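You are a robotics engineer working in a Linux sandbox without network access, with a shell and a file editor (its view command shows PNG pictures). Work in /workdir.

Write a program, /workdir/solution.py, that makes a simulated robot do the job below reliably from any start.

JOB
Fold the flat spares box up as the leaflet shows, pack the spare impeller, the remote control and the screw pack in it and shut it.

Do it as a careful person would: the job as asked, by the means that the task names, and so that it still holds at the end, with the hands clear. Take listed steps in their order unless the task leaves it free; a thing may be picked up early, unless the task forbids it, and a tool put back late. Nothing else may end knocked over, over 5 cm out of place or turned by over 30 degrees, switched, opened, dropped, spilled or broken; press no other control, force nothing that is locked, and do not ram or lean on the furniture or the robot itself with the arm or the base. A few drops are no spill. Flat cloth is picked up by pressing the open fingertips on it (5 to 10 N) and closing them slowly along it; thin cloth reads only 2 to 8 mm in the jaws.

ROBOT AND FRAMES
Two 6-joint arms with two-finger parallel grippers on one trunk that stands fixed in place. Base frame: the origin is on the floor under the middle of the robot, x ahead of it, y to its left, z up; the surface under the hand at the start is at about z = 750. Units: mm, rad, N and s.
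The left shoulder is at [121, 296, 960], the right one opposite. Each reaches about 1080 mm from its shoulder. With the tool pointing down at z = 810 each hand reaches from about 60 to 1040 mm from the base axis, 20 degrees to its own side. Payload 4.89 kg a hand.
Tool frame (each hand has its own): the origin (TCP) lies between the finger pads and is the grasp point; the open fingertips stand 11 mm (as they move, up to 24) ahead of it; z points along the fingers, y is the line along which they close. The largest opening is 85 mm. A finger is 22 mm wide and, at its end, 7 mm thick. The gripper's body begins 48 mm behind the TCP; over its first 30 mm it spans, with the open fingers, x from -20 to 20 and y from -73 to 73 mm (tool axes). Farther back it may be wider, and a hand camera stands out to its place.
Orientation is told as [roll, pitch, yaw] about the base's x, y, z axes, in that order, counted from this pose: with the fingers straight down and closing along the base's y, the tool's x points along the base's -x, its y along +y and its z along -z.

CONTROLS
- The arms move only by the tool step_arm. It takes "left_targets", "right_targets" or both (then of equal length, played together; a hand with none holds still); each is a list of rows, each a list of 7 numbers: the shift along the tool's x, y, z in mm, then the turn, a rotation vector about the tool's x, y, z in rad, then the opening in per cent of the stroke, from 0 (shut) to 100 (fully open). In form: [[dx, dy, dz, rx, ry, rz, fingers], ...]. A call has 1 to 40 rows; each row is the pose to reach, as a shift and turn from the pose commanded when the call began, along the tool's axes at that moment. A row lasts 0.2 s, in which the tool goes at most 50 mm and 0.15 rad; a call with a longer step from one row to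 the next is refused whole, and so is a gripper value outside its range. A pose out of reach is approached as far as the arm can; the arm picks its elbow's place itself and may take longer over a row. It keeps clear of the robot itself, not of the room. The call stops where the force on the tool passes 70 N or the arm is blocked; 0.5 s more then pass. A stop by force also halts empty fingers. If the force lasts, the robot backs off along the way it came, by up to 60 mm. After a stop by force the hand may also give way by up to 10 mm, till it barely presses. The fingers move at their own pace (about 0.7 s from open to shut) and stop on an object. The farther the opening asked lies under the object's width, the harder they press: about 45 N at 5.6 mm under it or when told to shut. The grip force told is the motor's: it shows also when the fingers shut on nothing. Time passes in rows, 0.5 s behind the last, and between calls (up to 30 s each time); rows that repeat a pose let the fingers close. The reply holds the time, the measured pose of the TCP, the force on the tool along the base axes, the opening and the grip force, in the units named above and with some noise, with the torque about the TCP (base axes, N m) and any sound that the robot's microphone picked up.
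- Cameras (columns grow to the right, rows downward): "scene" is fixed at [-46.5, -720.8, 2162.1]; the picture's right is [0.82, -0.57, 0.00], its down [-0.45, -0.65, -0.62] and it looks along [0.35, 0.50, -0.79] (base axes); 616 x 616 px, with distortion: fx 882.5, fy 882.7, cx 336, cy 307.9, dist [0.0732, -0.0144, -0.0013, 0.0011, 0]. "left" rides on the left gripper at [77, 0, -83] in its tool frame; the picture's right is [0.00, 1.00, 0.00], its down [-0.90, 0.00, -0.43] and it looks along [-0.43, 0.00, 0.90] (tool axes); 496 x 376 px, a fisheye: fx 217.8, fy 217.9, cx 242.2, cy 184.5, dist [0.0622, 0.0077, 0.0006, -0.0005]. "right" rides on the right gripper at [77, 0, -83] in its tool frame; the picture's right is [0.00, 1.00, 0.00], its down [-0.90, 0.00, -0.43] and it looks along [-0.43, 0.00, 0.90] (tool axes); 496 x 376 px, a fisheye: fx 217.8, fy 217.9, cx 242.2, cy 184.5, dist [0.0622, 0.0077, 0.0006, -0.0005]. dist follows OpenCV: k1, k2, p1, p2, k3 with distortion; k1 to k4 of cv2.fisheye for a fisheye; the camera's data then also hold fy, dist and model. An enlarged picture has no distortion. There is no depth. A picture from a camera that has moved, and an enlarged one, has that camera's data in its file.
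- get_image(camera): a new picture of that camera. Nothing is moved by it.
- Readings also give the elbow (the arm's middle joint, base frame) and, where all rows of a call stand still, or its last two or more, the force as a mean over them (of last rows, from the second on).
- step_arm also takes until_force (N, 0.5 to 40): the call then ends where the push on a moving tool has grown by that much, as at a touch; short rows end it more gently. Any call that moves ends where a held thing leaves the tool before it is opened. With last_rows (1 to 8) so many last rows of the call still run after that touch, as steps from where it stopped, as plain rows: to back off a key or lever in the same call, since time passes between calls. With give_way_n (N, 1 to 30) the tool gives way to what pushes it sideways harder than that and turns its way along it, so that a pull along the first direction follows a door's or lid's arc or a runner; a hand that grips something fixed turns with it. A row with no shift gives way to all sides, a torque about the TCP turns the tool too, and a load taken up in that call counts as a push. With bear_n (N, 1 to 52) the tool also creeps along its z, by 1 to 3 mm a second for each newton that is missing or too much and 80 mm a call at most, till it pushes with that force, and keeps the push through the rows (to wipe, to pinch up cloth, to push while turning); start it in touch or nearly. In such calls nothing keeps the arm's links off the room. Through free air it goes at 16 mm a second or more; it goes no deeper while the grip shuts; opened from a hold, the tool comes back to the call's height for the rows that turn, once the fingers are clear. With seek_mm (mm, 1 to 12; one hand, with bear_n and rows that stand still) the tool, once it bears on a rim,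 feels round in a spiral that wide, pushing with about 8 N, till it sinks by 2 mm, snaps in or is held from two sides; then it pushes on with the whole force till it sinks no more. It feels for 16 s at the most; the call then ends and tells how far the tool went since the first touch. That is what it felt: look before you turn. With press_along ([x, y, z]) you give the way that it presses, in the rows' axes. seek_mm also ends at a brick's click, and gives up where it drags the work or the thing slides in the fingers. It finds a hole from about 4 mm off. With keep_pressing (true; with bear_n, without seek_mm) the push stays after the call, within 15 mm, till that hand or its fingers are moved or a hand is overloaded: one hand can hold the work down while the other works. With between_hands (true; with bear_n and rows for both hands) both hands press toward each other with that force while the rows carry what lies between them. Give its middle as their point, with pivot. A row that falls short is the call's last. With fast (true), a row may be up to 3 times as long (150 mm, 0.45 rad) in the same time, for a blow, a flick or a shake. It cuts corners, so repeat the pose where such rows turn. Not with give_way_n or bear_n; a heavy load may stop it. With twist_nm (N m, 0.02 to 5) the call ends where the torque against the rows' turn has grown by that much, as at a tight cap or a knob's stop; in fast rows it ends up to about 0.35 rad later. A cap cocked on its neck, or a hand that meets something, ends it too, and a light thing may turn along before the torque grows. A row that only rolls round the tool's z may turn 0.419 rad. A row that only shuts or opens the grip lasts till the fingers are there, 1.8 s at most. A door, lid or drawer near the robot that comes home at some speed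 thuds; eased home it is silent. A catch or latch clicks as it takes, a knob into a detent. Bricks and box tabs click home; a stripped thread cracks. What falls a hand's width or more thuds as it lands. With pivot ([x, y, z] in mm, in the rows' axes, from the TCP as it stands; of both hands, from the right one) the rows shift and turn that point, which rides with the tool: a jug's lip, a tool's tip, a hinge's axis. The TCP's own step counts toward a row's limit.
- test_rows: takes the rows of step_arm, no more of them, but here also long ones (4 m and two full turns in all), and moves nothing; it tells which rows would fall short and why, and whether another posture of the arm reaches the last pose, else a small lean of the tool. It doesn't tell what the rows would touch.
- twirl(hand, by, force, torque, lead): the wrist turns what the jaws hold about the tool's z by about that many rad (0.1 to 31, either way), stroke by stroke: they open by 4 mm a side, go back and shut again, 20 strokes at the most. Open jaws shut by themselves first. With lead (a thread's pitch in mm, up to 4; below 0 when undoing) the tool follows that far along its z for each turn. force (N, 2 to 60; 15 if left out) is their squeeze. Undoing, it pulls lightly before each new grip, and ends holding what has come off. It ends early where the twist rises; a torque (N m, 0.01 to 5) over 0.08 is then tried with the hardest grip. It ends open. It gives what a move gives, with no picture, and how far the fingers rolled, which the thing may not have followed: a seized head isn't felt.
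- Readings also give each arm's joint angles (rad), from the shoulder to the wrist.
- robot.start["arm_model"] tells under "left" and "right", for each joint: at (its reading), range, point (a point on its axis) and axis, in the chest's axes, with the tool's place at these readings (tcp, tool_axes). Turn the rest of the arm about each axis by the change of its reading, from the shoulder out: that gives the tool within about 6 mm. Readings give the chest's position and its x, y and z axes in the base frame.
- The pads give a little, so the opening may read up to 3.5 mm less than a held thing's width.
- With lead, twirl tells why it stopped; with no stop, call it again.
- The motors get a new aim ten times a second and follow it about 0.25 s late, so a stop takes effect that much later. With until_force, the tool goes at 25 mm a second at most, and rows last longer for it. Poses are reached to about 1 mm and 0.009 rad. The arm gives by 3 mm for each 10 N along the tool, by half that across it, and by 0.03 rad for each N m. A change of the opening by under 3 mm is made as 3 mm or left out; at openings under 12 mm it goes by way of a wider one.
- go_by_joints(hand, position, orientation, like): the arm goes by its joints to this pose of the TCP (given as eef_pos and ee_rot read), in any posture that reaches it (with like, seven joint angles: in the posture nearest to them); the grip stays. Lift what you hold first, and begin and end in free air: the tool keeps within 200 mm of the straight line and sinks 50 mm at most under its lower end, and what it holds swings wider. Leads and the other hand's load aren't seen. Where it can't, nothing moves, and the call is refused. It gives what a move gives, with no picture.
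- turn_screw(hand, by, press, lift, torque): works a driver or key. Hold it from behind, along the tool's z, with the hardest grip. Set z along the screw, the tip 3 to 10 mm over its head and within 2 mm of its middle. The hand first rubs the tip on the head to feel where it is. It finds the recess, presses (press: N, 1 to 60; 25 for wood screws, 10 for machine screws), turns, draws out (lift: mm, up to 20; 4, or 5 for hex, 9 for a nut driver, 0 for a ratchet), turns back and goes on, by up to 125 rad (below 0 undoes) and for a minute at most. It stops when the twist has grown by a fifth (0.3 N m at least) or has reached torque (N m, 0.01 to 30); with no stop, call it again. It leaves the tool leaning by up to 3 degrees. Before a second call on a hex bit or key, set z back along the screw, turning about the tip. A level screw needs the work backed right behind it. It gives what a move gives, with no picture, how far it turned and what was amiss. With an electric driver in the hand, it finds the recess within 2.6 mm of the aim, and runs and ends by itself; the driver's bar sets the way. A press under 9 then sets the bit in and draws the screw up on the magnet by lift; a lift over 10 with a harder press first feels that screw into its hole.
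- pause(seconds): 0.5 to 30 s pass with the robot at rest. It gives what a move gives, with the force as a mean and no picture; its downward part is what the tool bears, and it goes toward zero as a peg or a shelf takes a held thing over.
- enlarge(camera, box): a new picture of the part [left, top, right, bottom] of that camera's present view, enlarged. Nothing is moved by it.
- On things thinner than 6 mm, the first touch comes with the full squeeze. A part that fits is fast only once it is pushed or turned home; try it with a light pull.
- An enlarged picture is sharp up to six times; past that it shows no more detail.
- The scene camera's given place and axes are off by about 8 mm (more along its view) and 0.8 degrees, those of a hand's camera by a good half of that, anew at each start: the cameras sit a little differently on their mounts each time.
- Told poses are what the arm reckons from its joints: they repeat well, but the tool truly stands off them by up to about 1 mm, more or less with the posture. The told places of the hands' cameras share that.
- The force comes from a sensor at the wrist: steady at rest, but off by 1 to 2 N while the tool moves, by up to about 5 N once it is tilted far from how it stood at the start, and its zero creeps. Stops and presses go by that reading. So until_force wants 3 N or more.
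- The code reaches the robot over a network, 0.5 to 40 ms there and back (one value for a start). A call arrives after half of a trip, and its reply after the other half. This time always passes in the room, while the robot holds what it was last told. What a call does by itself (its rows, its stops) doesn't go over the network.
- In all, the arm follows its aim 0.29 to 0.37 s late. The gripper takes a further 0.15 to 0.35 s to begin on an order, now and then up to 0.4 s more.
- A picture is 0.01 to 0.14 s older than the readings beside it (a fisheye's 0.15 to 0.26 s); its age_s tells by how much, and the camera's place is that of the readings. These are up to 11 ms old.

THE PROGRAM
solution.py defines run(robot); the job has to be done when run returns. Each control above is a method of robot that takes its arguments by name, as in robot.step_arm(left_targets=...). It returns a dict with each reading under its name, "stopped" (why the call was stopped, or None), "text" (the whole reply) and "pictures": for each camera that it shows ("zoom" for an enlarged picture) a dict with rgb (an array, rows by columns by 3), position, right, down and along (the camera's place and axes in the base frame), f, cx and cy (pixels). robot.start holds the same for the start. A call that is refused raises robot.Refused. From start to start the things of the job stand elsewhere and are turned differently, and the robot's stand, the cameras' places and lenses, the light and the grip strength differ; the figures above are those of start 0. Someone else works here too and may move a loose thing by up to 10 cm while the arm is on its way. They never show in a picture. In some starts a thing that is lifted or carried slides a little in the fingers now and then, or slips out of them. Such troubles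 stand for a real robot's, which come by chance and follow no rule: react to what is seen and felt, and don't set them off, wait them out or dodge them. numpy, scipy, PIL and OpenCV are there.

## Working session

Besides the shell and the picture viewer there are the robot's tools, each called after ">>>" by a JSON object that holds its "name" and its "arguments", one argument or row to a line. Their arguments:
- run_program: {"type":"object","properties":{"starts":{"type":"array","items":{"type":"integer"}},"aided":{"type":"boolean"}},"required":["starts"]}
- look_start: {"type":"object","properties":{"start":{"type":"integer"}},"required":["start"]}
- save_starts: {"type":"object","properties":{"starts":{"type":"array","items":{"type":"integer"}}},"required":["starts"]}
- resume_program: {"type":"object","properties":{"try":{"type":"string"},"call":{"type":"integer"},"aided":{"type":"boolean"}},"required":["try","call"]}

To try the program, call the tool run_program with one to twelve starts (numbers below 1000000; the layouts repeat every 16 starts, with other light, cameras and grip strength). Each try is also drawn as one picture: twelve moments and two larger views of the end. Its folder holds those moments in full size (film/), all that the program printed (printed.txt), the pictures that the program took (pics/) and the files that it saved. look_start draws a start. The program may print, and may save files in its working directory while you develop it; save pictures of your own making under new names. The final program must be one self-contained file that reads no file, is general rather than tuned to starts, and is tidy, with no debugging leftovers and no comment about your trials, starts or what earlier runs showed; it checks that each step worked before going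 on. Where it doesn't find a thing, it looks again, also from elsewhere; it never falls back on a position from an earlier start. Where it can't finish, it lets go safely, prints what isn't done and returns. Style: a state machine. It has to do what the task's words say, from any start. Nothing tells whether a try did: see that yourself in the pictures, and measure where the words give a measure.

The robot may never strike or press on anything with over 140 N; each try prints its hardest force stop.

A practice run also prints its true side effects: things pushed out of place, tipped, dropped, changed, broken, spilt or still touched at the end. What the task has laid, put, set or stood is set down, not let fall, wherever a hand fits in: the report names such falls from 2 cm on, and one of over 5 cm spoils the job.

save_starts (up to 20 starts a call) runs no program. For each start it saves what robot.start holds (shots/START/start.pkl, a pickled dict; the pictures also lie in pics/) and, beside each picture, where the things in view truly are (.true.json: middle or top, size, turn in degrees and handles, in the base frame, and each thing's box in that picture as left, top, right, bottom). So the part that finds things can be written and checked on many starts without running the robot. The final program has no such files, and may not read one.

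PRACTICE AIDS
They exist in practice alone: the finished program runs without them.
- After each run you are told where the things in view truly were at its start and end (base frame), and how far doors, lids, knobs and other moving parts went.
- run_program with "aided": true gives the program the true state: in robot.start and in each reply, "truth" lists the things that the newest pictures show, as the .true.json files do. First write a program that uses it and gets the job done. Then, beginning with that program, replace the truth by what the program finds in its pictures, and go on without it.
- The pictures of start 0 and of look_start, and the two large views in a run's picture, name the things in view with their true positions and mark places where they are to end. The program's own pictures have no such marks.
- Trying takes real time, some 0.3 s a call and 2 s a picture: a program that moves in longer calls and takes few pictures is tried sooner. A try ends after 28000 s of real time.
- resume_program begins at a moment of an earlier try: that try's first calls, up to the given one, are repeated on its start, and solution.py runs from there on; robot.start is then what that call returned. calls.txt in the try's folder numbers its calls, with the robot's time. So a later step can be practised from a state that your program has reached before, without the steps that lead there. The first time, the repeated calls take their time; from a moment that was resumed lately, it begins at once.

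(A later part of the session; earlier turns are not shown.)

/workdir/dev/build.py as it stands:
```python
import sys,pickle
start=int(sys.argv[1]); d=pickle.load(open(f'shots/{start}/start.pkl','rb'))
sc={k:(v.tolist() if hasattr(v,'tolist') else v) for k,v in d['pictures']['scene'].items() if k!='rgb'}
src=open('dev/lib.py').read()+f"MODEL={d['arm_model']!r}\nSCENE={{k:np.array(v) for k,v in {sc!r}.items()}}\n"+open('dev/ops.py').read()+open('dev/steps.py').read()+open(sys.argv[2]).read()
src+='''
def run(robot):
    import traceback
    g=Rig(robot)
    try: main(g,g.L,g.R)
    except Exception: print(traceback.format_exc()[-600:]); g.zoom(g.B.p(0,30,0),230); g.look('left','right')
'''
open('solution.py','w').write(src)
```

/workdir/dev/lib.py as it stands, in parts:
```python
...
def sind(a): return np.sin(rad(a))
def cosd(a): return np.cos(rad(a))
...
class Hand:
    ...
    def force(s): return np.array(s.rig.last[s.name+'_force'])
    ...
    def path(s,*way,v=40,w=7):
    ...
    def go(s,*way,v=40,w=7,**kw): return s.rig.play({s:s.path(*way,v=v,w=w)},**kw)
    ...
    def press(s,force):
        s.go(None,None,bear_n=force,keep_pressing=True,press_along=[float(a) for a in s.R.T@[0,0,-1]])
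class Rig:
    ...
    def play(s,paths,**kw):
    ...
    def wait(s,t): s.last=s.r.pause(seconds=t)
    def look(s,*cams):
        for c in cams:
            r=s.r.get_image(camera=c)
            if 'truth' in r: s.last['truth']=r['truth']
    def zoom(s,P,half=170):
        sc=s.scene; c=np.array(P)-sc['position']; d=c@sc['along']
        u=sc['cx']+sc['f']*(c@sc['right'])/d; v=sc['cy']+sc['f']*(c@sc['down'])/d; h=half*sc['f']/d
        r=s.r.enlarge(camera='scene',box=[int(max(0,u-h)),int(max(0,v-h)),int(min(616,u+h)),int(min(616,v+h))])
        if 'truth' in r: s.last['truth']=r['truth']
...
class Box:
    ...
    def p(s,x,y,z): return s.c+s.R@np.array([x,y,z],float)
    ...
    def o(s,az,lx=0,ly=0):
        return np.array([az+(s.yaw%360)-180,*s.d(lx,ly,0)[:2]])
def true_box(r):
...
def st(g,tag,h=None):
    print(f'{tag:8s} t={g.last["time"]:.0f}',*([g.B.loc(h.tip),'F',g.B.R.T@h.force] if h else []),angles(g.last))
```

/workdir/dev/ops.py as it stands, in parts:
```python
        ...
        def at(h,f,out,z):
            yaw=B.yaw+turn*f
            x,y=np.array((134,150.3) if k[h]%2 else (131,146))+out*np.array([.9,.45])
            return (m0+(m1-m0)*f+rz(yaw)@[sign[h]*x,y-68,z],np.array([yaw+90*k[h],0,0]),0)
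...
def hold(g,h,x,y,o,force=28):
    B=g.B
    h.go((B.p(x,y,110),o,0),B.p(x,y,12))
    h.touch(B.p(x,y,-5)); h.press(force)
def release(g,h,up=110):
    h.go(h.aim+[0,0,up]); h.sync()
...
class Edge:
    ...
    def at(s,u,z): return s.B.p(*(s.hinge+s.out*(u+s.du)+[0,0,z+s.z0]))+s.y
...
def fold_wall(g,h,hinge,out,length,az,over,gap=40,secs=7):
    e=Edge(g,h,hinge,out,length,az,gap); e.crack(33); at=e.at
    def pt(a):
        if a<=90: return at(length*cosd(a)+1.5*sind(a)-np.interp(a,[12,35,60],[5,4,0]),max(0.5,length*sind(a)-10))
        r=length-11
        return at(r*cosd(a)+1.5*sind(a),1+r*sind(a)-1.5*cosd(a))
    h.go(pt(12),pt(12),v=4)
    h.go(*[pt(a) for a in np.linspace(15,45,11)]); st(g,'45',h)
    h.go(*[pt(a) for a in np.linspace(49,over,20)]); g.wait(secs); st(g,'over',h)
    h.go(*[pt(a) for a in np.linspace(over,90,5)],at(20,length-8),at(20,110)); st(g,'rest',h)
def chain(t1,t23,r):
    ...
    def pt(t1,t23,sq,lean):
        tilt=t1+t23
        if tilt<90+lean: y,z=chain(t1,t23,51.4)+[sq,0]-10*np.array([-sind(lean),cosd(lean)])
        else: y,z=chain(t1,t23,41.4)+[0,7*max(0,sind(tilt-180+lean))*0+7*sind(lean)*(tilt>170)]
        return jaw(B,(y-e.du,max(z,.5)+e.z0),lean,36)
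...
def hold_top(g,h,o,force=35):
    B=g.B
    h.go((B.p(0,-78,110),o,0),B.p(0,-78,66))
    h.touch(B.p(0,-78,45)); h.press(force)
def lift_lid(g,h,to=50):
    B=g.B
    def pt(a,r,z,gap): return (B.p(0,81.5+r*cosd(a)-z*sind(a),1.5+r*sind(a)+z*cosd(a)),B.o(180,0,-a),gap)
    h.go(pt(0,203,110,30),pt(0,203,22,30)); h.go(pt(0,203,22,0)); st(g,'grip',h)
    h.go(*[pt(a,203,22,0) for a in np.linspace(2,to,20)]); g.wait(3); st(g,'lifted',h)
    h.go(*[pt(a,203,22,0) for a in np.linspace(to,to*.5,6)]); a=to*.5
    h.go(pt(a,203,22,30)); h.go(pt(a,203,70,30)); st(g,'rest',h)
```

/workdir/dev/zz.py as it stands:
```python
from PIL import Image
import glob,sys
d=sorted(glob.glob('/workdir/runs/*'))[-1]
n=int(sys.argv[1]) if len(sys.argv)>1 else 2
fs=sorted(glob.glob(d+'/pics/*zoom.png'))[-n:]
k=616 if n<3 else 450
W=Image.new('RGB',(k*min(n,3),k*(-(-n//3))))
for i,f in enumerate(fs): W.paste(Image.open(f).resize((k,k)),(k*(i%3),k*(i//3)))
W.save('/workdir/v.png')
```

```bash
cd /workdir; d=$(ls -d runs/* | tail -1); cat $d/log.txt | sed 's/ lfe=90//; s/ rfe=90//'; python3 dev/zz.py 2
```

```text
seated   t=233 [ -0.5 -77.2  56.4] F [ 7.1  0.3 23.6] fw=90 iw=99 lbe=-12 ls=89 rbe=-13 rs=89 wt=80 box(620,-117,1;181,t0)
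ear90    t=240 [-66.6  91.1  17.2] F [0.6 0.7 0. ] fw=90 iw=99 lbe=95 ls=89 rbe=-13 rs=89 wt=80 box(620,-117,1;181,t0)
over     t=249 [-72.3  57.9  17.1] F [ 0.7 -0.  -0.1] fw=90 iw=99 lbe=147 ls=89 rbe=-13 rs=89 wt=80 box(620,-117,1;181,t0)
rest     t=252 [-72.4 109.6  97.1] F [ 0.3 -0.4 -0.2] fw=90 iw=99 lbe=87 ls=89 rbe=-13 rs=89 wt=80 box(620,-117,1;181,t0)
ear90    t=257 [64.4 91.9 17.7] F [ 0.   1.3 -0.2] fw=90 iw=99 lbe=87 ls=89 rbe=92 rs=89 wt=80 box(620,-117,1;181,t0)
over     t=266 [70.1 58.8 17.9] F [-1.  -0.1 -0.3] fw=90 iw=99 lbe=87 ls=89 rbe=144 rs=89 wt=80 box(620,-117,1;181,t0)
rest     t=269 [ 70.7 110.2  97.2] F [ 0.5  0.1 -0.5] fw=90 iw=99 lbe=87 ls=89 rbe=85 rs=89 wt=80 box(620,-117,1;181,t0)
z0 1.2 du -1.0 t=284 [ -0.4 310.4   3.2] F [ 2.  18.4 -0.7] iw=99 lbe=87 ls=89 rbe=85 rs=89 wt=80 box(620,-117,1;181,t0)
crack    t=288 [ -0.4 303.7  26.2] F [-0.5 14.3  4. ] iw=99 lbe=87 ls=89 lf=32 rbe=85 rs=89 wt=80 box(620,-117,1;181,t0)
set      t=290 [ -0.1 316.5   3.9] F [ 0.2 -0.  -0.4] iw=99 lbe=87 ls=89 lf=13 rbe=85 rs=89 wt=80 box(620,-117,1;181,t0)
45       t=294 [ -0.3 299.1  25.5] F [-2.   5.7  0.1] iw=99 lbe=87 ls=89 lf=43 rbe=85 rs=89 wt=80 box(620,-117,1;181,t0)
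over     t=306 [ -0.1 234.8  14.1] F [-0.6 -0.5  2.3] iw=99 lbe=87 ls=89 lf=165 rbe=85 rs=89 wt=80 box(620,-117,1;181,t0)
rest     t=309 [ -0.5 287.9 112.4] F [ 0.4 -0.4  0. ] iw=99 lbe=87 ls=89 lf=98 rbe=85 rs=89 wt=80 box(620,-117,1;181,t0)
z0 1.1 du -0.0 t=329 [-120.   245.4    4.3] F [-17.2  -0.3   0.9] iw=99 lbe=87 llw=2 ls=89 lf=98 rbe=85 rs=89 box(620,-117,1;181,t0)
crack    t=333 [-113.3  245.7   26. ] F [-13.1  -0.3   2.1] iw=99 lbe=87 llw=31 ls=89 lf=98 rbe=85 rs=89 box(620,-117,1;181,t0)
set      t=335 [-126.4  245.4    3.6] F [-1.  -0.7  0.6] iw=99 lbe=87 llw=13 ls=89 lf=98 rbe=85 rs=89 box(620,-117,1;181,t0)
45       t=339 [-108.9  244.9   25.3] F [-6.2  0.1 -0.5] iw=99 lbe=87 llw=43 ls=89 lf=98 rbe=85 rs=89 box(620,-117,1;181,t0)
over     t=351 [-45.2 244.8  17.7] F [-0.8  0.2  3.8] iw=99 lbe=87 llw=158 ls=89 lf=98 rbe=85 rs=89 box(620,-117,1;181,t0)
rest     t=354 [-98.  244.4 113.2] F [-1.1 -0.8  0.2] iw=99 lbe=87 llw=93 ls=89 lf=98 rbe=85 rs=89 box(620,-117,1;181,t0)
z0 0.9 du -1.2 t=370 [120.3 245.7   2.2] F [17.9  2.7  5.5] iw=99 lbe=87 llw=93 ls=89 lf=98 rbe=85 rs=89 wt=80 box(620,-117,1;181,t0)
crack    t=374 [113.8 245.9  23. ] F [14.7  3.4  2.1] iw=99 lbe=87 llw=93 ls=89 lf=98 rbe=85 rlw=28 rs=89 wt=80 box(621,-117,1;182,t0)
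set      t=376 [126.5 245.4   3.5] F [ 0.2  0.3 -0.5] iw=99 lbe=87 llw=93 ls=89 lf=98 rbe=85 rlw=11 rs=89 wt=80 box(622,-117,1;182,t0)
45       t=380 [109.2 245.2  24.5] F [ 7.6  2.9 -0.9] iw=99 lbe=87 llw=93 ls=89 lf=98 rbe=85 rlw=40 rs=89 wt=80 box(622,-117,1;182,t0)
over     t=392 [ 43.7 244.9  16.9] F [0.6 1.3 3. ] iw=99 lbe=87 llw=93 ls=89 lf=98 rbe=85 rlw=159 rs=89 wt=80 box(622,-117,1;182,t0)
rest     t=394 [ 97.  244.7 113.1] F [ 0.5  0.2 -0.8] iw=99 lbe=87 llw=93 ls=89 lf=98 rbe=85 rlw=94 rs=89 wt=80 box(622,-117,1;182,t0)
grip     t=408 [  0.3 286.8  24.5] F [-1.9  4.9 -0.1] fw=90 iw=99 llw=93 ls=89 lf=91 rfe=91 rlw=94 rs=89 wt=80 box(622,-117,1;182,t0)
lifted   t=417 [  0.7 196.2 171.9] F [-6.1  3.   3.1] bw=39 fw=90 iw=99 llw=93 ls=89 lid=15 lf=87 rlw=94 rs=89 wt=80 box(622,-117,1;181,t0)
rest     t=421 [  1.4 236.8 151.9] F [-1.3  0.3  0.6] fw=90 iw=99 llw=93 ls=89 lid=1 lf=90 rbe=85 rfe=91 rlw=94 rs=89 wt=80 box(622,-117,1;181,t0)
```

View /workdir/v.png

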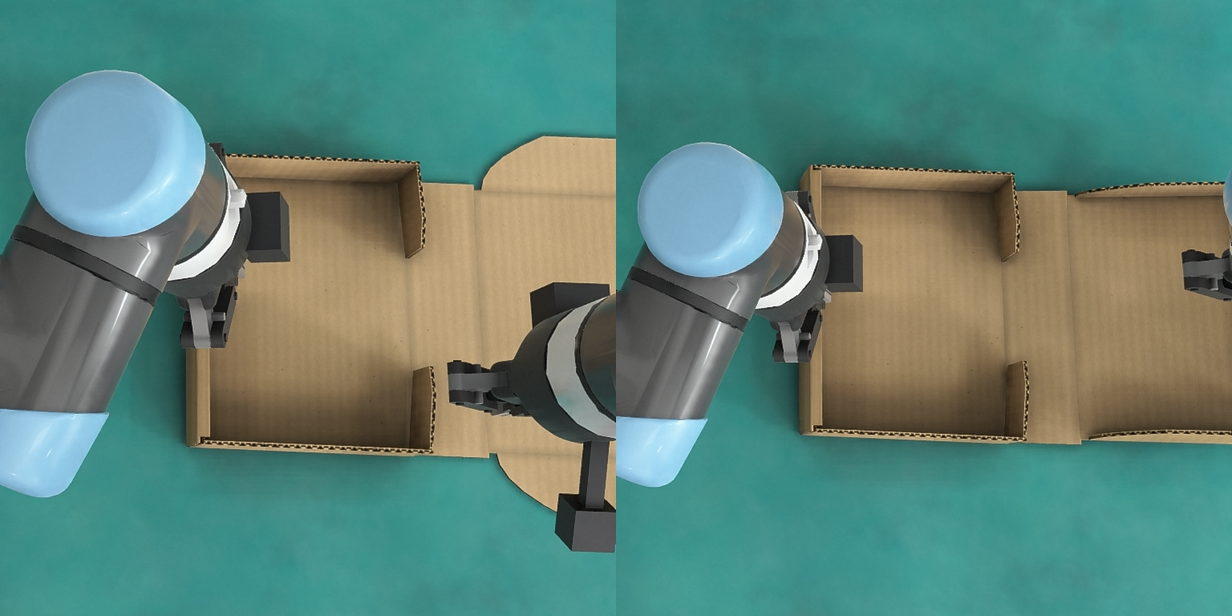

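```bash
cd /workdir; tail -6 runs/032_start3/calls.txt; grep -c . dev/ops.py
cat >> dev/ops.py <<'E'
def on_lid(bw,lid,r):
    a=bw+lid
    return np.array([81.5+53.2*cosd(bw)+r*cosd(a)+1.5*sind(a),1.5+53.2*sind(bw)+r*sind(a)-1.5*cosd(a)])
def lid_pt(B,bw,lid,r,lean,clear=0):
    """shut fingers behind the lid"""
    a=bw+lid; axis=np.array([sind(lean),cosd(lean)]); side=np.array([cosd(lean),-sind(lean)])
    if a<90-lean: p=on_lid(bw,lid,154.5)+side*(11+clear)-axis*16
    else: p=on_lid(bw,lid,r)+side*11+clear*np.array([sind(a),-cosd(a)])
    return (B.p(0,*p),B.o(270,0,lean),0)
def tween(K,n):
    K=np.array(K,float); return [a+(b-a)*f for a,b in zip(K,K[1:]) for f in np.linspace(0,1,n+1)[1:]]
def raise_back(g,h,start):
    B=g.B
    h.go(lid_pt(B,start,0,140,15,25)[0]+[0,0,110]); h.go((None,B.o(270,0,15),0)); h.go(lid_pt(B,start,0,140,15,25)); st(g,'behind',h)
    h.go(*[lid_pt(B,*k) for k in tween([(start,0,140,15),(45,5,140,15),(70,8,138,15),(88,12,135,15)],8)]); g.wait(4); st(g,'raised',h)
E
cat > dev/m7.py <<'E'
def main(g,L,R):
    g.look('scene','left','right'); g.B=B=true_box(g.last)
    L.press(30)
    raise_back(g,R,12)
    for k in [(88,25,120,15),(88,35,110,15),(88,45,100,15),(88,55,100,15)]:
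        R.go(lid_pt(B,*k),v=5); g.look('scene'); st(g,str(k),R)
    g.zoom(B.p(0,0,60),230)
    L.go(B.p(0,-82,64)); L.go(B.p(0,-150,100))
    for k in [(87,65,100,12),(87,75,100,8),(88,83,100,4),(90,87,100,0),(90,90,100,0),(90,93,100,0),(90,96,100,0)]:
        R.go(lid_pt(B,*k),v=3); st(g,str(k),R)
    g.zoom(B.p(0,0,60),230); g.wait(5)
    R.go(R.aim+[0,0,15],v=3); st(g,'off',R)
    R.go(R.aim+[0,0,30],v=3); st(g,'off',R)
    g.zoom(B.p(0,0,60),230); g.look('left')
E
python3 dev/build.py 3 dev/m7.py
```

```text
196 418.5 s step_arm
197 420.2 s step_arm
198 421.2 s step_arm
199 421.2 s enlarge
200 421.2 s get_image
201 421.3 s get_image
121
```

>>> {"name": "resume_program", "arguments": {
  "try": "032_start3",
  "call": 198,
  "aided": true
}}

```text
start 3: the program ran to its end; ended at 468 s after 33 calls; force stops 0; side effects: kit box lid is still touched; picture: runs/033_start3/film.png
truly, at the start (base frame, mm): flat spares box middle [619.0, 110.0, 751.0], turned 156.0 degrees; spare impeller middle [980.0, 269.0, 760.0], turned -56.0 degrees; flat spares box inside top [618.0, 108.0, 753.0], turned 156.0 degrees; remote control middle [641.0, 405.0, 758.0], turned -117.0 degrees; screw pack middle [742.0, 425.0, 760.0], turned 108.0 degrees; flat spares box right front ear middle [545.0, 260.0, 751.0], turned to -0.0 degrees (shut 90.0, open 0.0); flat spares box lid middle [533.0, -83.0, 751.0], turned to 0.0 degrees (shut 90.0, open 0.0); flat spares box back wall middle [575.0, 11.0, 751.0], turned to -0.0 degrees (shut 90.0, open 0.0); flat spares box left lid wing middle [639.0, -134.0, 751.0], turned to 0.0 degrees (shut 90.0, open 0.0); flat spares box right lid wing middle [425.0, -39.0, 751.0], turned to 0.0 degrees (shut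 90.0, open 0.0); flat spares box left back ear middle [692.0, -40.0, 751.0], turned to 0.0 degrees (shut 90.0, open 0.0); flat spares box lid flap middle [493.0, -173.0, 751.0], turned to 0.0 degrees (shut 90.0, open 0.0); flat spares box right back ear middle [458.0, 64.0, 751.0], turned to 0.0 degrees (shut 90.0, open 0.0); flat spares box inner wall middle [687.0, 263.0, 751.0], turned to -0.0 degrees (shut 90.0, open 0.0); flat spares box wall top middle [675.0, 236.0, 751.0], turned to -0.0 degrees (shut 90.0, open 0.0); flat spares box front wall middle [663.0, 209.0, 751.0], turned to -0.0 degrees (shut 90.0, open 0.0)
truly, at the end (base frame, mm): flat spares box middle [622.0, -113.0, 751.0], turned -179.0 degrees; spare impeller middle [980.0, 269.0, 760.0], turned -56.0 degrees; remote control middle [641.0, 405.0, 758.0], turned -117.0 degrees; screw pack middle [742.0, 425.0, 760.0], turned 108.0 degrees; flat spares box lid middle [623.0, -126.0, 830.0], turned to 74.9 degrees (shut 90.0, open 0.0); flat spares box lid flap middle [620.0, -32.0, 853.0], turned to 24.8 degrees (shut 90.0, open 0.0); flat spares box wall top middle [620.0, -35.0, 805.0], turned to 80.2 degrees (shut 90.0, open 0.0); flat spares box front wall middle [620.0, -31.0, 778.0], turned to 89.5 degrees (shut 90.0, open 0.0); flat spares box right lid wing middle [527.0, -119.0, 812.0], turned to 94.4 degrees (shut 90.0, open 0.0); flat spares box left lid wing middle [718.0, -114.0, 812.0], turned to 93.4 degrees (shut 90.0, open 0.0); flat spares box back wall middle [625.0, -197.0, 778.0], turned to 85.8 degrees (shut 90.0, open 0.0); flat spares box right front ear middle [548.0, -37.0, 779.0], turned to 89.6 degrees (shut 90.0, open 0.0); flat spares box left side middle [724.0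, -110.0, 778.0], turned to 89.0 degrees (shut 90.0, open 0.0); flat spares box right side middle [520.0, -116.0, 778.0], turned to 89.0 degrees (shut 90.0, open 0.0); flat spares box left back ear middle [697.0, -190.0, 779.0], turned to 89.3 degrees (shut 90.0, open 0.0); flat spares box right back ear middle [552.0, -193.0, 779.0], turned to 89.3 degrees (shut 90.0, open 0.0)
truly, parts that move: flat spares box right front ear turns from 90 (shut) to 0 (open) degrees: -0 at the start, -0 to 90.6 on the way, 89.6 at the end; flat spares box lid turns from 90 (shut) to 0 (open) degrees: 0 at the start, 0 to 88 on the way, 74.9 at the end; flat spares box back wall turns from 90 (shut) to 0 (open) degrees: -0 at the start, -0.1 to 90.9 on the way, 85.8 at the end; flat spares box left lid wing turns from 90 (shut) to 0 (open) degrees: 0 at the start, 0 to 157.8 on the way, 93.4 at the end; flat spares box right lid wing turns from 90 (shut) to 0 (open) degrees: 0 at the start, 0 to 159.4 on the way, 94.4 at the end; flat spares box left back ear turns from 90 (shut) to 0 (open) degrees: 0 at the start, -12.5 to 147.3 on the way, 89.3 at the end; flat spares box lid flap turns from 90 (shut) to 0 (open) degrees: 0 at the start, -5.1 to 89.6 on the way, 24.8 at the end; flat spares box right back ear turns from 90 (shut) to 0 (open) degrees: 0 at the start, -12.6 to 144.2 on the way, 89.3 at the end
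```

```bash
cd /workdir; d=$(ls -d runs/* | tail -1); cat $d/log.txt | sed 's/ lfe=9.//; s/ rfe=9.//; s/ iw=99//; s/ wt=80//'; python3 dev/zz.py 3
```

```text
behind   t=428 [ -0.3 315.1  17.3] F [ 0.3 -0.3 -0.5] fw=90 llw=93 ls=89 lid=1 lf=90 rbe=85 rlw=94 rs=89 box(622,-117,1;181,t0)
raised   t=438 [ -0.4  71.9 185.1] F [-0.3  1.2 -0.8] bw=88 fw=90 llw=93 ls=89 lid=12 lf=90 rlw=94 rs=89 box(622,-117,1;181,t0)
(88, 25, 120, 15) t=440 [ -0.7  48.5 163.1] F [0.5 1.3 0.6] bw=90 fw=90 llw=93 ls=89 lid=22 lf=90 rlw=94 rs=89 box(622,-117,1;181,t0)
(88, 35, 110, 15) t=442 [ -0.4  35.1 145.7] F [-1.   1.   1.3] bw=90 fw=90 llw=93 ls=89 lid=32 lf=90 rlw=94 rs=89 box(622,-117,1;181,t0)
(88, 45, 100, 15) t=444 [ -0.3  26.7 126.8] F [0.3 0.6 1.1] bw=90 fw=90 llw=93 ls=89 lid=41 lf=90 rlw=94 rs=89 box(623,-117,1;181,t0)
(88, 55, 100, 15) t=445 [ -0.5  15.2 114. ] F [-0.7  1.5  0.2] bw=90 fw=90 llw=93 lid=51 lf=90 rbe=90 rlw=94 rs=89 box(623,-117,1;181,t0)
(87, 65, 100, 12) t=450 [ -0.7   7.2 101. ] F [-0.5  0.7  0.4] bw=90 fw=90 lbe=90 llw=93 lid=60 lf=90 rlw=94 box(622,-116,0;181,t0)
(87, 75, 100, 8) t=451 [-0.2 -0.2 86.4] F [-0.2  0.5  0.7] bw=90 fw=90 lbe=90 llw=93 lid=70 lf=90 rbe=90 rlw=94 rs=89 box(622,-115,0;181,t0)
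(88, 83, 100, 4) t=453 [-0.8 -1.4 83.2] F [ 6.9 14.2 28.2] bw=91 fw=90 lbe=91 llw=93 ls=89 lid=72 lf=89 rlw=94 rs=89 box(622,-115,0;181,t0)
(90, 87, 100, 0) t=455 [-0.9 -2.1 83.4] F [13.2 22.4 49.8] bw=91 fw=89 lbe=99 llw=93 ls=89 lid=72 lf=88 rlw=94 rs=89 box(622,-115,0;181,t0)
(90, 90, 100, 0) t=456 [-1.  -8.2 60.8] F [ 2.9  2.4 11.3] bw=91 fw=90 llw=93 ls=89 lid=86 lf=31 rlw=94 rs=89 box(622,-113,0;181,t0)
(90, 93, 100, 0) t=457 [-1.  -8.2 58.8] F [ 3.9  2.5 17.5] bw=91 fw=90 llw=93 ls=89 lid=88 lf=12 rlw=94 rs=89 box(622,-113,0;181,t0)
(90, 96, 100, 0) t=458 [-1.  -8.2 58.4] F [ 6.6  4.  27. ] bw=91 fw=90 llw=93 ls=89 lid=88 lf=8 rlw=94 rs=89 box(622,-113,0;181,t0)
off      t=465 [-1.2 -8.2 61.1] F [-1.2  0.3  0.7] bw=90 fw=90 llw=93 ls=89 lid=87 lf=24 rlw=94 rs=89 box(622,-113,0;181,t0)
off      t=468 [-0.8 -7.9 91.1] F [0.2 0.2 0.5] bw=86 fw=90 llw=93 ls=89 lid=75 lf=25 rlw=94 box(622,-113,1;181,t0)
```

View /workdir/v.png

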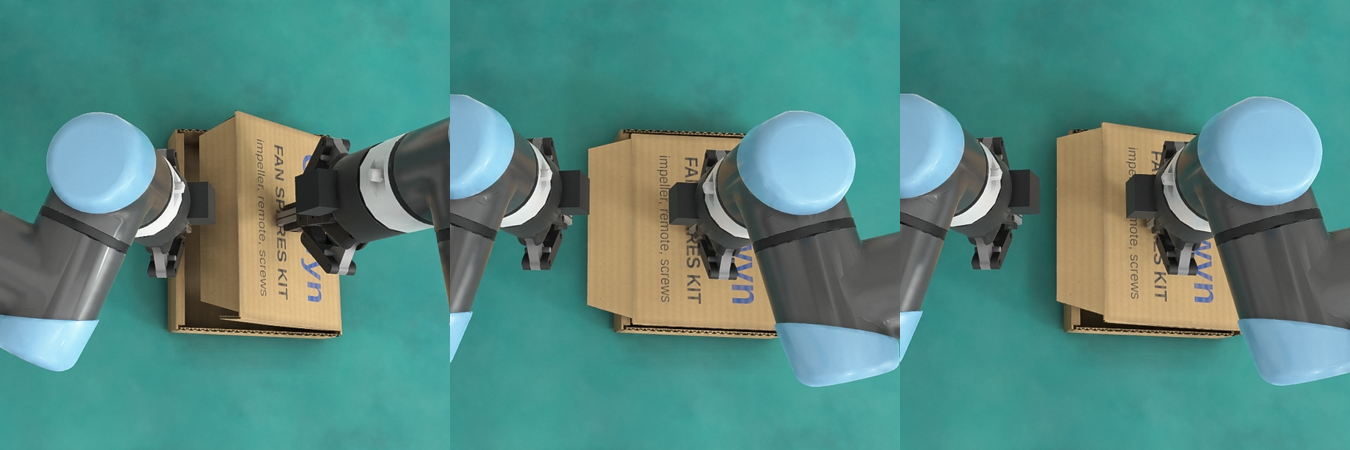

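```bash
cd /workdir; sed -n 199,222p runs/033_start3/calls.txt | tr '\n' ';'
cat > dev/m7.py <<'E'
def main(g,L,R):
    g.look('scene','left','right'); g.B=B=true_box(g.last)
    o=B.o(90,0,-25)
    def lp(y,z): return (B.p(0,y-10,z-4.6),o,0)
    L.go(B.p(0,-82,66)); L.go(lp(-95,76))
    R.go(lid_pt(B,90,60,100,12),lid_pt(B,90,70,100,10),v=3); st(g,'70',R)
    L.go(lp(-66,76),v=3); st(g,'push',L)
    g.play({R:R.path(*[lid_pt(B,90,a,100,10) for a in np.linspace(71,77,7)]),L:L.path(*[lp(y,76) for y in np.linspace(-66,-71,7)])}); st(g,'77',R)
    L.go(lp(-100,76),lp(-150,110)); st(g,'away',R)
    g.zoom(B.p(0,0,60),230)
    for k in [(90,83,100,5),(90,87,100,0),(90,90,100,0),(90,93,100,0),(90,96,100,0)]:
        R.go(lid_pt(B,*k),v=3); st(g,str(k),R)
        if R.force[2]>30: break
    g.zoom(B.p(0,0,60),230); g.wait(5)
    R.go(R.aim+[0,0,15],v=3); st(g,'off',R)
    R.go(R.aim+[0,0,30],v=3); st(g,'off',R)
    g.wait(5); st(g,'off',R)
    g.zoom(B.p(0,0,60),230); g.look('left')
E
python3 dev/build.py 3 dev/m7.py
```

```text
199 421.2 s get_image;200 421.3 s get_image;201 421.3 s get_image;202 422.3 s step_arm;203 423.6 s step_arm;204 427.2 s step_arm;205 428.4 s step_arm;206 433.9 s step_arm;207 438.4 s pause;208 440.4 s step_arm;209 440.4 s get_image;210 442.1 s step_arm;211 442.1 s get_image;212 443.8 s step_arm;213 443.8 s get_image;214 445.2 s step_arm;215 445.2 s get_image;216 445.3 s enlarge;217 446.1 s step_arm;218 447.1 s step_arm;219 449.6 s step_arm;220 451.4 s step_arm;221 453.2 s step_arm;222 454.7 s step_arm;
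```

>>> {"name": "resume_program", "arguments": {
  "try": "033_start3",
  "call": 214,
  "aided": true
}}

```text
start 3: the program ran to its end; ended at 478 s after 22 calls; force stops 0; side effects: kit box lid is still touched; picture: runs/034_start3/film.png
truly, at the start (base frame, mm): flat spares box middle [619.0, 110.0, 751.0], turned 156.0 degrees; spare impeller middle [980.0, 269.0, 760.0], turned -56.0 degrees; flat spares box inside top [618.0, 108.0, 753.0], turned 156.0 degrees; remote control middle [641.0, 405.0, 758.0], turned -117.0 degrees; screw pack middle [742.0, 425.0, 760.0], turned 108.0 degrees; flat spares box right front ear middle [545.0, 260.0, 751.0], turned to -0.0 degrees (shut 90.0, open 0.0); flat spares box lid middle [533.0, -83.0, 751.0], turned to 0.0 degrees (shut 90.0, open 0.0); flat spares box back wall middle [575.0, 11.0, 751.0], turned to -0.0 degrees (shut 90.0, open 0.0); flat spares box left lid wing middle [639.0, -134.0, 751.0], turned to 0.0 degrees (shut 90.0, open 0.0); flat spares box right lid wing middle [425.0, -39.0, 751.0], turned to 0.0 degrees (shut 90.0, open 0.0); flat spares box left back ear middle [692.0, -40.0, 751.0], turned to 0.0 degrees (shut 90.0, open 0.0); flat spares box lid flap middle [493.0, -173.0, 751.0], turned to 0.0 degrees (shut 90.0, open 0.0); flat spares box right back ear middle [458.0, 64.0, 751.0], turned to 0.0 degrees (shut 90.0, open 0.0); flat spares box inner wall middle [687.0, 263.0, 751.0], turned to -0.0 degrees (shut 90.0, open 0.0); flat spares box wall top middle [675.0, 236.0, 751.0], turned to -0.0 degrees (shut 90.0, open 0.0); flat spares box front wall middle [663.0, 209.0, 751.0], turned to -0.0 degrees (shut 90.0, open 0.0)
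truly, at the end (base frame, mm): flat spares box middle [623.0, -115.0, 751.0], turned -179.0 degrees; spare impeller middle [980.0, 269.0, 760.0], turned -56.0 degrees; remote control middle [641.0, 405.0, 758.0], turned -117.0 degrees; screw pack middle [742.0, 425.0, 760.0], turned 108.0 degrees; flat spares box lid middle [623.0, -128.0, 829.0], turned to 75.4 degrees (shut 90.0, open 0.0); flat spares box lid flap middle [621.0, -51.0, 832.0], turned to 97.5 degrees (shut 90.0, open 0.0); flat spares box wall top middle [621.0, -36.0, 805.0], turned to 80.1 degrees (shut 90.0, open 0.0); flat spares box right lid wing middle [527.0, -120.0, 811.0], turned to 94.3 degrees (shut 90.0, open 0.0); flat spares box inner wall middle [621.0, -40.0, 780.0], turned to 99.0 degrees (shut 90.0, open 0.0); flat spares box left lid wing middle [718.0, -115.0, 811.0], turned to 93.4 degrees (shut 90.0, open 0.0); flat spares box front wall middle [621.0, -33.0, 778.0], turned to 89.6 degrees (shut 90.0, open 0.0); flat spares box back wall middle [625.0, -198.0, 778.0], turned to 85.9 degrees (shut 90.0, open 0.0); flat spares box right side middle [521.0, -117.0, 778.0], turned to 89.5 degrees (shut 90.0, open 0.0); flat spares box left side middle [724.0, -112.0, 778.0], turned to 89.5 degrees (shut 90.0, open 0.0); flat spares box right back ear middle [552.0, -195.0, 778.0], turned to 89.3 degrees (shut 90.0, open 0.0); leaflet middle [1032.0, -62.0, 883.0], turned -80.0 degrees
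truly, parts that move: flat spares box right front ear turns from 90 (shut) to 0 (open) degrees: -0 at the start, -0 to 89.6 on the way, 89.6 at the end; flat spares box lid turns from 90 (shut) to 0 (open) degrees: 0 at the start, 0 to 92.5 on the way, 75.4 at the end; flat spares box back wall turns from 90 (shut) to 0 (open) degrees: -0 at the start, -0 to 90.5 on the way, 85.9 at the end; flat spares box left lid wing turns from 90 (shut) to 0 (open) degrees: 0 at the start, 0 to 93.4 on the way, 93.4 at the end; flat spares box right lid wing turns from 90 (shut) to 0 (open) degrees: 0 at the start, 0 to 94.4 on the way, 94.3 at the end; flat spares box left back ear turns from 90 (shut) to 0 (open) degrees: 0 at the start, 0 to 90 on the way, 89.3 at the end; flat spares box lid flap turns from 90 (shut) to 0 (open) degrees: 0 at the start, 0 to 108.9 on the way, 97.5 at the end; flat spares box right back ear turns from 90 (shut) to 0 (open) degrees: 0 at the start, 0 to 90 on the way, 89.3 at the end
```

```bash
cd /workdir; d=$(ls -d runs/* | tail -1); cat $d/log.txt | sed 's/ lfe=9.//; s/ rfe=9.//; s/ iw=99//; s/ wt=80//'; python3 dev/zz.py 3
```

```text
70       t=451 [-0.4 -1.4 87.9] F [-0.4  0.1  1.1] bw=90 fw=90 lbe=90 llw=93 ls=89 lid=69 lf=90 rbe=90 rlw=94 rs=89 box(623,-114,0;181,t0)
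push     t=453 [  0.8 -77.6  58. ] F [ 2.3 -3.7  0.5] bw=90 fw=90 lbe=90 llw=93 ls=89 lid=69 lf=109 rbe=90 rlw=94 rs=89 box(623,-115,0;181,t0)
77       t=455 [-0.5 -5.6 77. ] F [0.2 0.3 1.4] bw=90 fw=90 lbe=90 llw=93 ls=89 lid=76 lf=105 rbe=90 rlw=94 rs=89 box(623,-115,0;181,t0)
away     t=457 [-0.3 -5.4 76.5] F [0.1 1.2 1. ] bw=90 fw=90 lbe=90 llw=93 ls=89 lid=76 lf=98 rbe=90 rlw=94 rs=89 box(623,-115,0;181,t0)
(90, 83, 100, 5) t=458 [-0.4 -7.2 67.5] F [-0.2  0.8  1.4] bw=90 fw=90 lbe=90 llw=93 ls=89 lid=82 lf=98 rlw=94 rs=89 box(623,-115,0;181,t0)
(90, 87, 100, 0) t=459 [-0.3 -8.1 61.4] F [-0.4  0.   1.6] bw=90 fw=90 lbe=90 llw=93 ls=89 lid=86 lf=98 rlw=94 rs=89 box(623,-115,0;181,t0)
(90, 90, 100, 0) t=460 [-0.  -8.5 56.5] F [-0.2 -0.9  2. ] bw=90 fw=90 lbe=90 llw=93 ls=89 lid=90 lf=98 rlw=94 rs=89 box(623,-115,0;181,t0)
(90, 93, 100, 0) t=461 [-0.2 -8.5 52.6] F [ 0.2 -0.6  4.8] bw=90 fw=90 lbe=90 llw=93 ls=90 lid=92 lf=98 rlw=94 rs=90 box(623,-115,0;181,t0)
(90, 96, 100, 0) t=462 [-0.3 -8.4 52.2] F [ 3.3 -2.3 15.9] bw=90 fw=90 lbe=90 llw=93 ls=90 lid=92 lf=97 rlw=94 rs=90 box(623,-115,0;181,t0)
off      t=470 [-0.1 -7.9 60.6] F [-0.4  0.4  0.3] bw=90 fw=90 lbe=90 llw=93 ls=90 lid=88 lf=98 rlw=94 rs=90 box(623,-115,0;181,t0)
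off      t=472 [ 0.2 -7.7 90.4] F [-0.  -0.1  0. ] bw=86 fw=90 llw=93 ls=90 lid=75 lf=98 rbe=89 rlw=94 rs=90 box(623,-115,0;181,t0)
off      t=478 [ 0.3 -7.7 90.4] F [-0.1 -0.1  0.3] bw=86 fw=90 llw=93 ls=90 lid=75 lf=98 rbe=89 rlw=94 rs=90 box(623,-115,0;181,t0)
```

View /workdir/v.png

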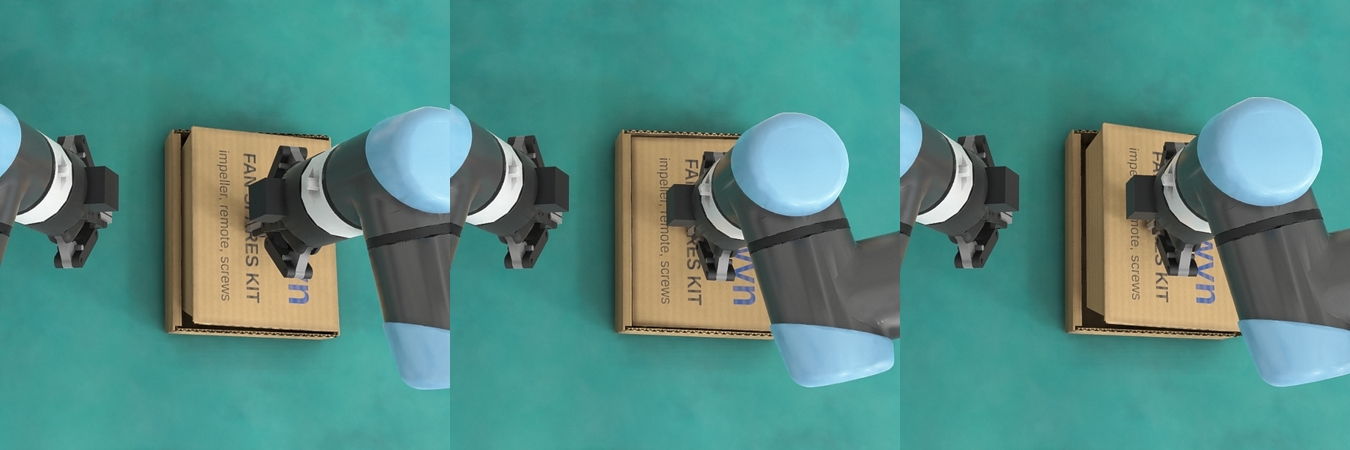

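```bash
cd /workdir
sed -n 215,236p runs/034_start3/calls.txt | tr '\n' ';'
cat > dev/m8.py <<'E'
def main(g,L,R):
    g.look('scene','left','right'); g.B=B=true_box(g.last)
    R.go(lid_pt(B,90,90,100,0),v=3)
    for i in range(4):
        g.wait(25); st(g,'hold',R)
    R.go(lid_pt(B,90,86,100,0),v=2); g.wait(3); st(g,'86',R)
    R.go(lid_pt(B,90,82,100,0),v=2); g.wait(3); st(g,'82',R)
    R.go(R.aim+[0,0,130],v=5); g.look('scene','left','right'); st(g,'off',R)
    g.zoom(B.p(0,0,60),230)
E
python3 dev/build.py 3 dev/m8.py
```

```text
215 445.2 s get_image;216 445.3 s get_image;217 445.3 s get_image;218 446.2 s step_arm;219 447.0 s step_arm;220 450.7 s step_arm;221 453.3 s step_arm;222 455.3 s step_arm;223 456.6 s step_arm;224 456.6 s enlarge;225 458.0 s step_arm;226 459.2 s step_arm;227 460.2 s step_arm;228 461.3 s step_arm;229 462.3 s step_arm;230 462.3 s enlarge;231 467.8 s pause;232 469.5 s step_arm;233 472.1 s step_arm;234 477.6 s pause;235 477.6 s enlarge;236 477.7 s get_image;
```

>>> {"name": "resume_program", "arguments": {
  "try": "034_start3",
  "call": 227,
  "aided": true
}}

```text
start 3: the program ran to its end; ended at 579 s after 17 calls; force stops 0; side effects: none; picture: runs/035_start3/film.png
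truly, at the start (base frame, mm): flat spares box middle [619.0, 110.0, 751.0], turned 156.0 degrees; spare impeller middle [980.0, 269.0, 760.0], turned -56.0 degrees; flat spares box inside top [618.0, 108.0, 753.0], turned 156.0 degrees; remote control middle [641.0, 405.0, 758.0], turned -117.0 degrees; screw pack middle [742.0, 425.0, 760.0], turned 108.0 degrees; flat spares box right front ear middle [545.0, 260.0, 751.0], turned to -0.0 degrees (shut 90.0, open 0.0); flat spares box lid middle [533.0, -83.0, 751.0], turned to 0.0 degrees (shut 90.0, open 0.0); flat spares box back wall middle [575.0, 11.0, 751.0], turned to -0.0 degrees (shut 90.0, open 0.0); flat spares box left lid wing middle [639.0, -134.0, 751.0], turned to 0.0 degrees (shut 90.0, open 0.0); flat spares box right lid wing middle [425.0, -39.0, 751.0], turned to 0.0 degrees (shut 90.0, open 0.0); flat spares box left back ear middle [692.0, -40.0, 751.0], turned to 0.0 degrees (shut 90.0, open 0.0); flat spares box lid flap middle [493.0, -173.0, 751.0], turned to 0.0 degrees (shut 90.0, open 0.0); flat spares box right back ear middle [458.0, 64.0, 751.0], turned to 0.0 degrees (shut 90.0, open 0.0); flat spares box inner wall middle [687.0, 263.0, 751.0], turned to -0.0 degrees (shut 90.0, open 0.0); flat spares box wall top middle [675.0, 236.0, 751.0], turned to -0.0 degrees (shut 90.0, open 0.0); flat spares box front wall middle [663.0, 209.0, 751.0], turned to -0.0 degrees (shut 90.0, open 0.0)
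truly, at the end (base frame, mm): flat spares box middle [623.0, -115.0, 751.0], turned -179.0 degrees; spare impeller middle [980.0, 269.0, 760.0], turned -56.0 degrees; flat spares box inside top [623.0, -116.0, 753.0], turned -179.0 degrees; remote control middle [641.0, 405.0, 758.0], turned -117.0 degrees; screw pack middle [742.0, 425.0, 760.0], turned 108.0 degrees; flat spares box lid flap middle [624.0, -171.0, 932.0], turned to 97.5 degrees (shut 90.0, open 0.0); flat spares box wall top middle [621.0, -36.0, 805.0], turned to 80.1 degrees (shut 90.0, open 0.0); flat spares box front wall middle [621.0, -33.0, 778.0], turned to 89.6 degrees (shut 90.0, open 0.0); flat spares box inner wall middle [621.0, -40.0, 780.0], turned to 99.0 degrees (shut 90.0, open 0.0); flat spares box right front ear middle [548.0, -38.0, 778.0], turned to 89.6 degrees (shut 90.0, open 0.0); flat spares box lid middle [625.0, -211.0, 867.0], turned to 53.9 degrees (shut 90.0, open 0.0); flat spares box left lid wing middle [720.0, -188.0, 865.0], turned to 93.4 degrees (shut 90.0, open 0.0); flat spares box right lid wing middle [529.0, -193.0, 865.0], turned to 94.2 degrees (shut 90.0, open 0.0); flat spares box right side middle [521.0, -117.0, 778.0], turned to 89.2 degrees (shut 90.0, open 0.0); flat spares box left side middle [724.0, -112.0, 778.0], turned to 89.2 degrees (shut 90.0, open 0.0); flat spares box left back ear middle [697.0, -193.0, 778.0], turned to 86.7 degrees (shut 90.0, open 0.0)
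truly, parts that move: flat spares box right front ear turns from 90 (shut) to 0 (open) degrees: -0 at the start, -0 to 89.6 on the way, 89.6 at the end; flat spares box lid turns from 90 (shut) to 0 (open) degrees: 0 at the start, 0 to 89.6 on the way, 53.9 at the end; flat spares box back wall turns from 90 (shut) to 0 (open) degrees: -0 at the start, -0 to 90.5 on the way, 50.6 at the end; flat spares box left lid wing turns from 90 (shut) to 0 (open) degrees: 0 at the start, 0 to 93.4 on the way, 93.4 at the end; flat spares box right lid wing turns from 90 (shut) to 0 (open) degrees: 0 at the start, 0 to 94.4 on the way, 94.2 at the end; flat spares box left back ear turns from 90 (shut) to 0 (open) degrees: 0 at the start, 0 to 90 on the way, 86.7 at the end; flat spares box lid flap turns from 90 (shut) to 0 (open) degrees: 0 at the start, 0 to 108.9 on the way, 97.5 at the end; flat spares box right back ear turns from 90 (shut) to 0 (open) degrees: 0 at the start, 0 to 90 on the way, 86.6 at the end
```

```bash
cd /workdir; d=$(ls -d runs/* | tail -1); cat $d/log.txt | sed 's/ lfe=9.//; s/ rfe=9.//; s/ iw=99//; s/ wt=80//'
```

```text
hold     t=487 [ 0.1 -7.6 56.5] F [-0.  -0.6  0.7] bw=90 fw=90 llw=93 ls=89 lid=90 lf=98 rlw=94 rs=89 box(623,-115,0;181,t0)
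hold     t=512 [-0.  -7.5 56.5] F [-0.4 -0.5  1.1] bw=90 fw=90 llw=93 ls=89 lid=90 lf=98 rlw=94 rs=89 box(623,-115,0;181,t0)
hold     t=538 [-0.  -7.5 56.5] F [-0.1 -0.2  1.2] bw=90 fw=90 llw=93 ls=89 lid=90 lf=98 rlw=94 rs=89 box(623,-115,0;181,t0)
hold     t=563 [-0.  -7.5 56.5] F [-0.1 -0.5  1. ] bw=90 fw=90 llw=93 ls=89 lid=90 lf=98 rlw=94 rs=89 box(623,-115,0;181,t0)
86       t=568 [-0.  -7.2 62.6] F [-0.5  0.1  0.2] bw=90 fw=90 llw=93 ls=89 lid=86 lf=98 rlw=94 rs=89 box(623,-115,0;181,t0)
82       t=573 [ 0.1 -6.1 69.3] F [-0.4  0.1  0.1] bw=89 fw=90 llw=93 ls=89 lid=83 lf=98 rlw=94 rs=89 box(623,-115,0;181,t0)
off      t=579 [ -0.2  -5.9 199.9] F [ 0.3 -0.1 -0.2] fw=90 lbe=87 llw=93 ls=89 lid=54 lf=98 rbe=87 rlw=94 rs=89 box(623,-115,0;181,t0)
```

```bash
cd /workdir; grep -n -E ' (30[5-9]|31[0-2])\.' runs/032_start3/calls.txt | tr '\n' ';'
cat >> dev/ops.py <<'E'
def corner_pt(B,bw,lid,r,x,clear=0,gap=60):
    """open fingers astride the lid's right corner; x = where the side finger's edge stands"""
    a=bw+lid; lean=14; axis=np.array([sind(lean),cosd(lean)])
    if a<90-lean: e=on_lid(bw,lid,154.5)-axis*16+[clear,0]
    else: e=on_lid(bw,lid,r)+clear*np.array([sind(a),-cosd(a)])
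    return (B.p(*(np.array([x,*e])+gap/2*np.array([-.707,-.707,0])+11*np.array([.665,.665,-.34]))),B.o(225,lean,lean),gap)
def wing_pt(B,a,x):
    y,z=np.array([81.5,54.7])+100*np.array([-sind(a),cosd(a)])+32*np.array([-cosd(a),-sind(a)])
    return (B.p(-x-10.3,y,z-3.8),B.o(180,-20,-10),0)
def shut(g,L,R):
    B=g.B
    p=corner_pt(B,50,2,138,140,25)
    R.go((p[0]+[0,0,90],*p[1:]),p); R.go(corner_pt(B,50,2,138,123,15),v=5); st(g,'astride',R)
    R.go(*[corner_pt(B,*k,123) for k in tween([(50,2,138),(70,6,138),(88,10,132),(90,20,115),(90,30,100)],6)]); g.look('scene','right'); st(g,'30',R)
    g.zoom(B.p(0,0,60),230)
    release(g,L,8); L.go(B.p(-40,-110,90),B.p(-150,-70,130)); L.go(wing_pt(B,30,135)); st(g,'left',L)
    g.play({R:R.path(*[corner_pt(B,90,30,100,x) for x in np.linspace(121,93,10)]),L:L.path(*[wing_pt(B,30,x) for x in np.linspace(123,93,10)])}); st(g,'squeezed',R); st(g,'',L)
    for A in (np.linspace(32,44,7),np.linspace(46,58,7)):
        g.play({R:R.path(*[corner_pt(B,90,a,np.interp(a,[30,58],[100,85]),93) for a in A]),L:L.path(*[wing_pt(B,a,93) for a in A])}); st(g,'down',R); st(g,'',L)
    g.zoom(B.p(0,0,60),230)
    g.play({R:R.path(corner_pt(B,90,58,85,108),corner_pt(B,90,58,85,115,20),v=4),L:L.path(wing_pt(B,58,108),wing_pt(B,58,135),v=4)}); st(g,'let go',R)
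    o=B.o(90,0,-25)
    def lp(y,z): return (B.p(0,y-10,z-4.6),o,0)
    g.play({R:R.path(corner_pt(B,90,58,85,115,70),lid_pt(B,90,58,100,10,50)),L:L.path(B.p(-140,-130,110),lp(-120,90),lp(-97,74))})
    g.look('scene','right'); g.B=B=true_box(g.last); st(g,'again',R)
    R.go(lid_pt(B,90,52,100,10),v=10); R.go(lid_pt(B,90,60,100,10),lid_pt(B,90,69,100,10),v=3); st(g,'69',R)
    L.go(lp(-67,74),v=4); st(g,'push',L)
    g.play({R:R.path(*[lid_pt(B,90,a,100,10) for a in np.linspace(71,77,7)]),L:L.path(*[lp(y,74) for y in np.linspace(-67,-71,7)])}); st(g,'77',R)
    L.go(lp(-100,76),lp(-150,110)); st(g,'away',R)
    for k in [(90,83,100,5),(90,87,100,0),(90,90,100,0),(90,93,100,0),(90,96,100,0)]:
        R.go(lid_pt(B,*k),v=3); st(g,str(k),R)
        if R.force[2]>20: break
    g.wait(6)
    R.go(R.aim+[0,0,15],v=3); st(g,'off',R)
    R.go(B.p(100,200,150)); g.wait(10); g.look('scene','right'); st(g,'end',R)
    g.zoom(B.p(0,0,60),230)
E
cat > dev/m9.py <<'E'
def main(g,L,R):
    g.look('scene','left','right'); g.B=B=true_box(g.last)
    R.go((B.p(0,340,130),(270,0,0))); release(g,L)
    for sx in (-1,1):
        hold(g,L,-sx*50,200,B.o(180,0,-28))
        g.look('left','right'); g.B=B=true_box(g.last)
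        R.go(B.p(sx*135,340,130))
        fold_wall(g,R,(sx*97,245),(sx,0),45,270,97,secs=2)
        R.go(B.p(sx*100,340,130))
        release(g,L)
    hold_top(g,L,g.B.o(90,0,-20))
    g.look('left','right'); g.B=B=true_box(g.last)
    lift_lid(g,R)
    raise_back(g,R,12)
    R.go(*[lid_pt(B,*k) for k in tween([(88,12,135,15),(70,8,138,15),(45,3,140,15)],4)],lid_pt(B,45,0,140,15,15),lid_pt(B,45,0,140,15,15)[0]+[0,0,80]); g.look('scene','right'); st(g,'open',R)
    g.zoom(B.p(0,60,60),230)
    shut(g,L,R)
E
python3 - <<'E'
s=open('dev/ops.py').read()
s=s.replace("h.go(*[pt(a) for a in np.linspace(over,90,5)],at(20,length-8),at(20,110)); st(g,'rest',h)",
"back=max(45,min(90,over*.67-20)); h.go(*[pt(a) for a in np.linspace(over,back,5)],at(length*cosd(back)+14,length-8),at(length*cosd(back)+14,110)); st(g,'rest',h)")
open('dev/ops.py','w').write(s)
E
python3 dev/build.py 3 dev/m9.py; python3 dev/dry.py 3 r
```

```text
145:145 305.9 s pause;146:146 309.0 s step_arm;147:147 312.2 s step_arm;Traceback (most recent call last):
  File "<string>", line 397, in run
  File "/workdir/dev/dry.py", line 38, in m0
    m1(g,L,R)
    ~~^^^^^^^
  File "<string>", line 392, in main
  File "<string>", line 315, in shut
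  File "<string>", line 89, in go
  File "<string>", line 113, in play
  File "<string>", line 104, in guard
RuntimeError: reach left 24.68508408717307 [0.4 1.2 0.2 1.2 1.3 0.3]

time 125.60000000000001
```

```bash
cd /workdir; python3 - <<'E'
s=open('dev/ops.py').read()
s=s.replace("return (B.p(*(np.array([x,*e])+gap/2*np.array([-.707,-.707,0])+11*np.array([.665,.665,-.34]))),B.o(225,lean,lean),gap)",
"return (B.p(*(np.array([-x,*e])+gap/2*np.array([.707,-.707,0])+11*np.array([-.665,.665,-.34]))),B.o(315,-lean,lean),gap)")
s=s.replace("return (B.p(-x-10.3,y,z-3.8),B.o(180,-20,-10),0)","return (B.p(x+10.3,y,z-3.8),B.o(180,18,-14),0)")
s=s.replace("L.go(B.p(-40,-110,90),B.p(-150,-70,130))","L.go(B.p(40,-110,90),(B.p(150,-70,130),B.o(180,18,-14)))").replace("L.path(B.p(-140,-130,110),lp","L.path(B.p(140,-130,110),lp")
open('dev/ops.py','w').write(s)
E
python3 dev/build.py 3 dev/m9.py; python3 dev/dry.py 3 r
```

```text
time 175.20000000000002
```

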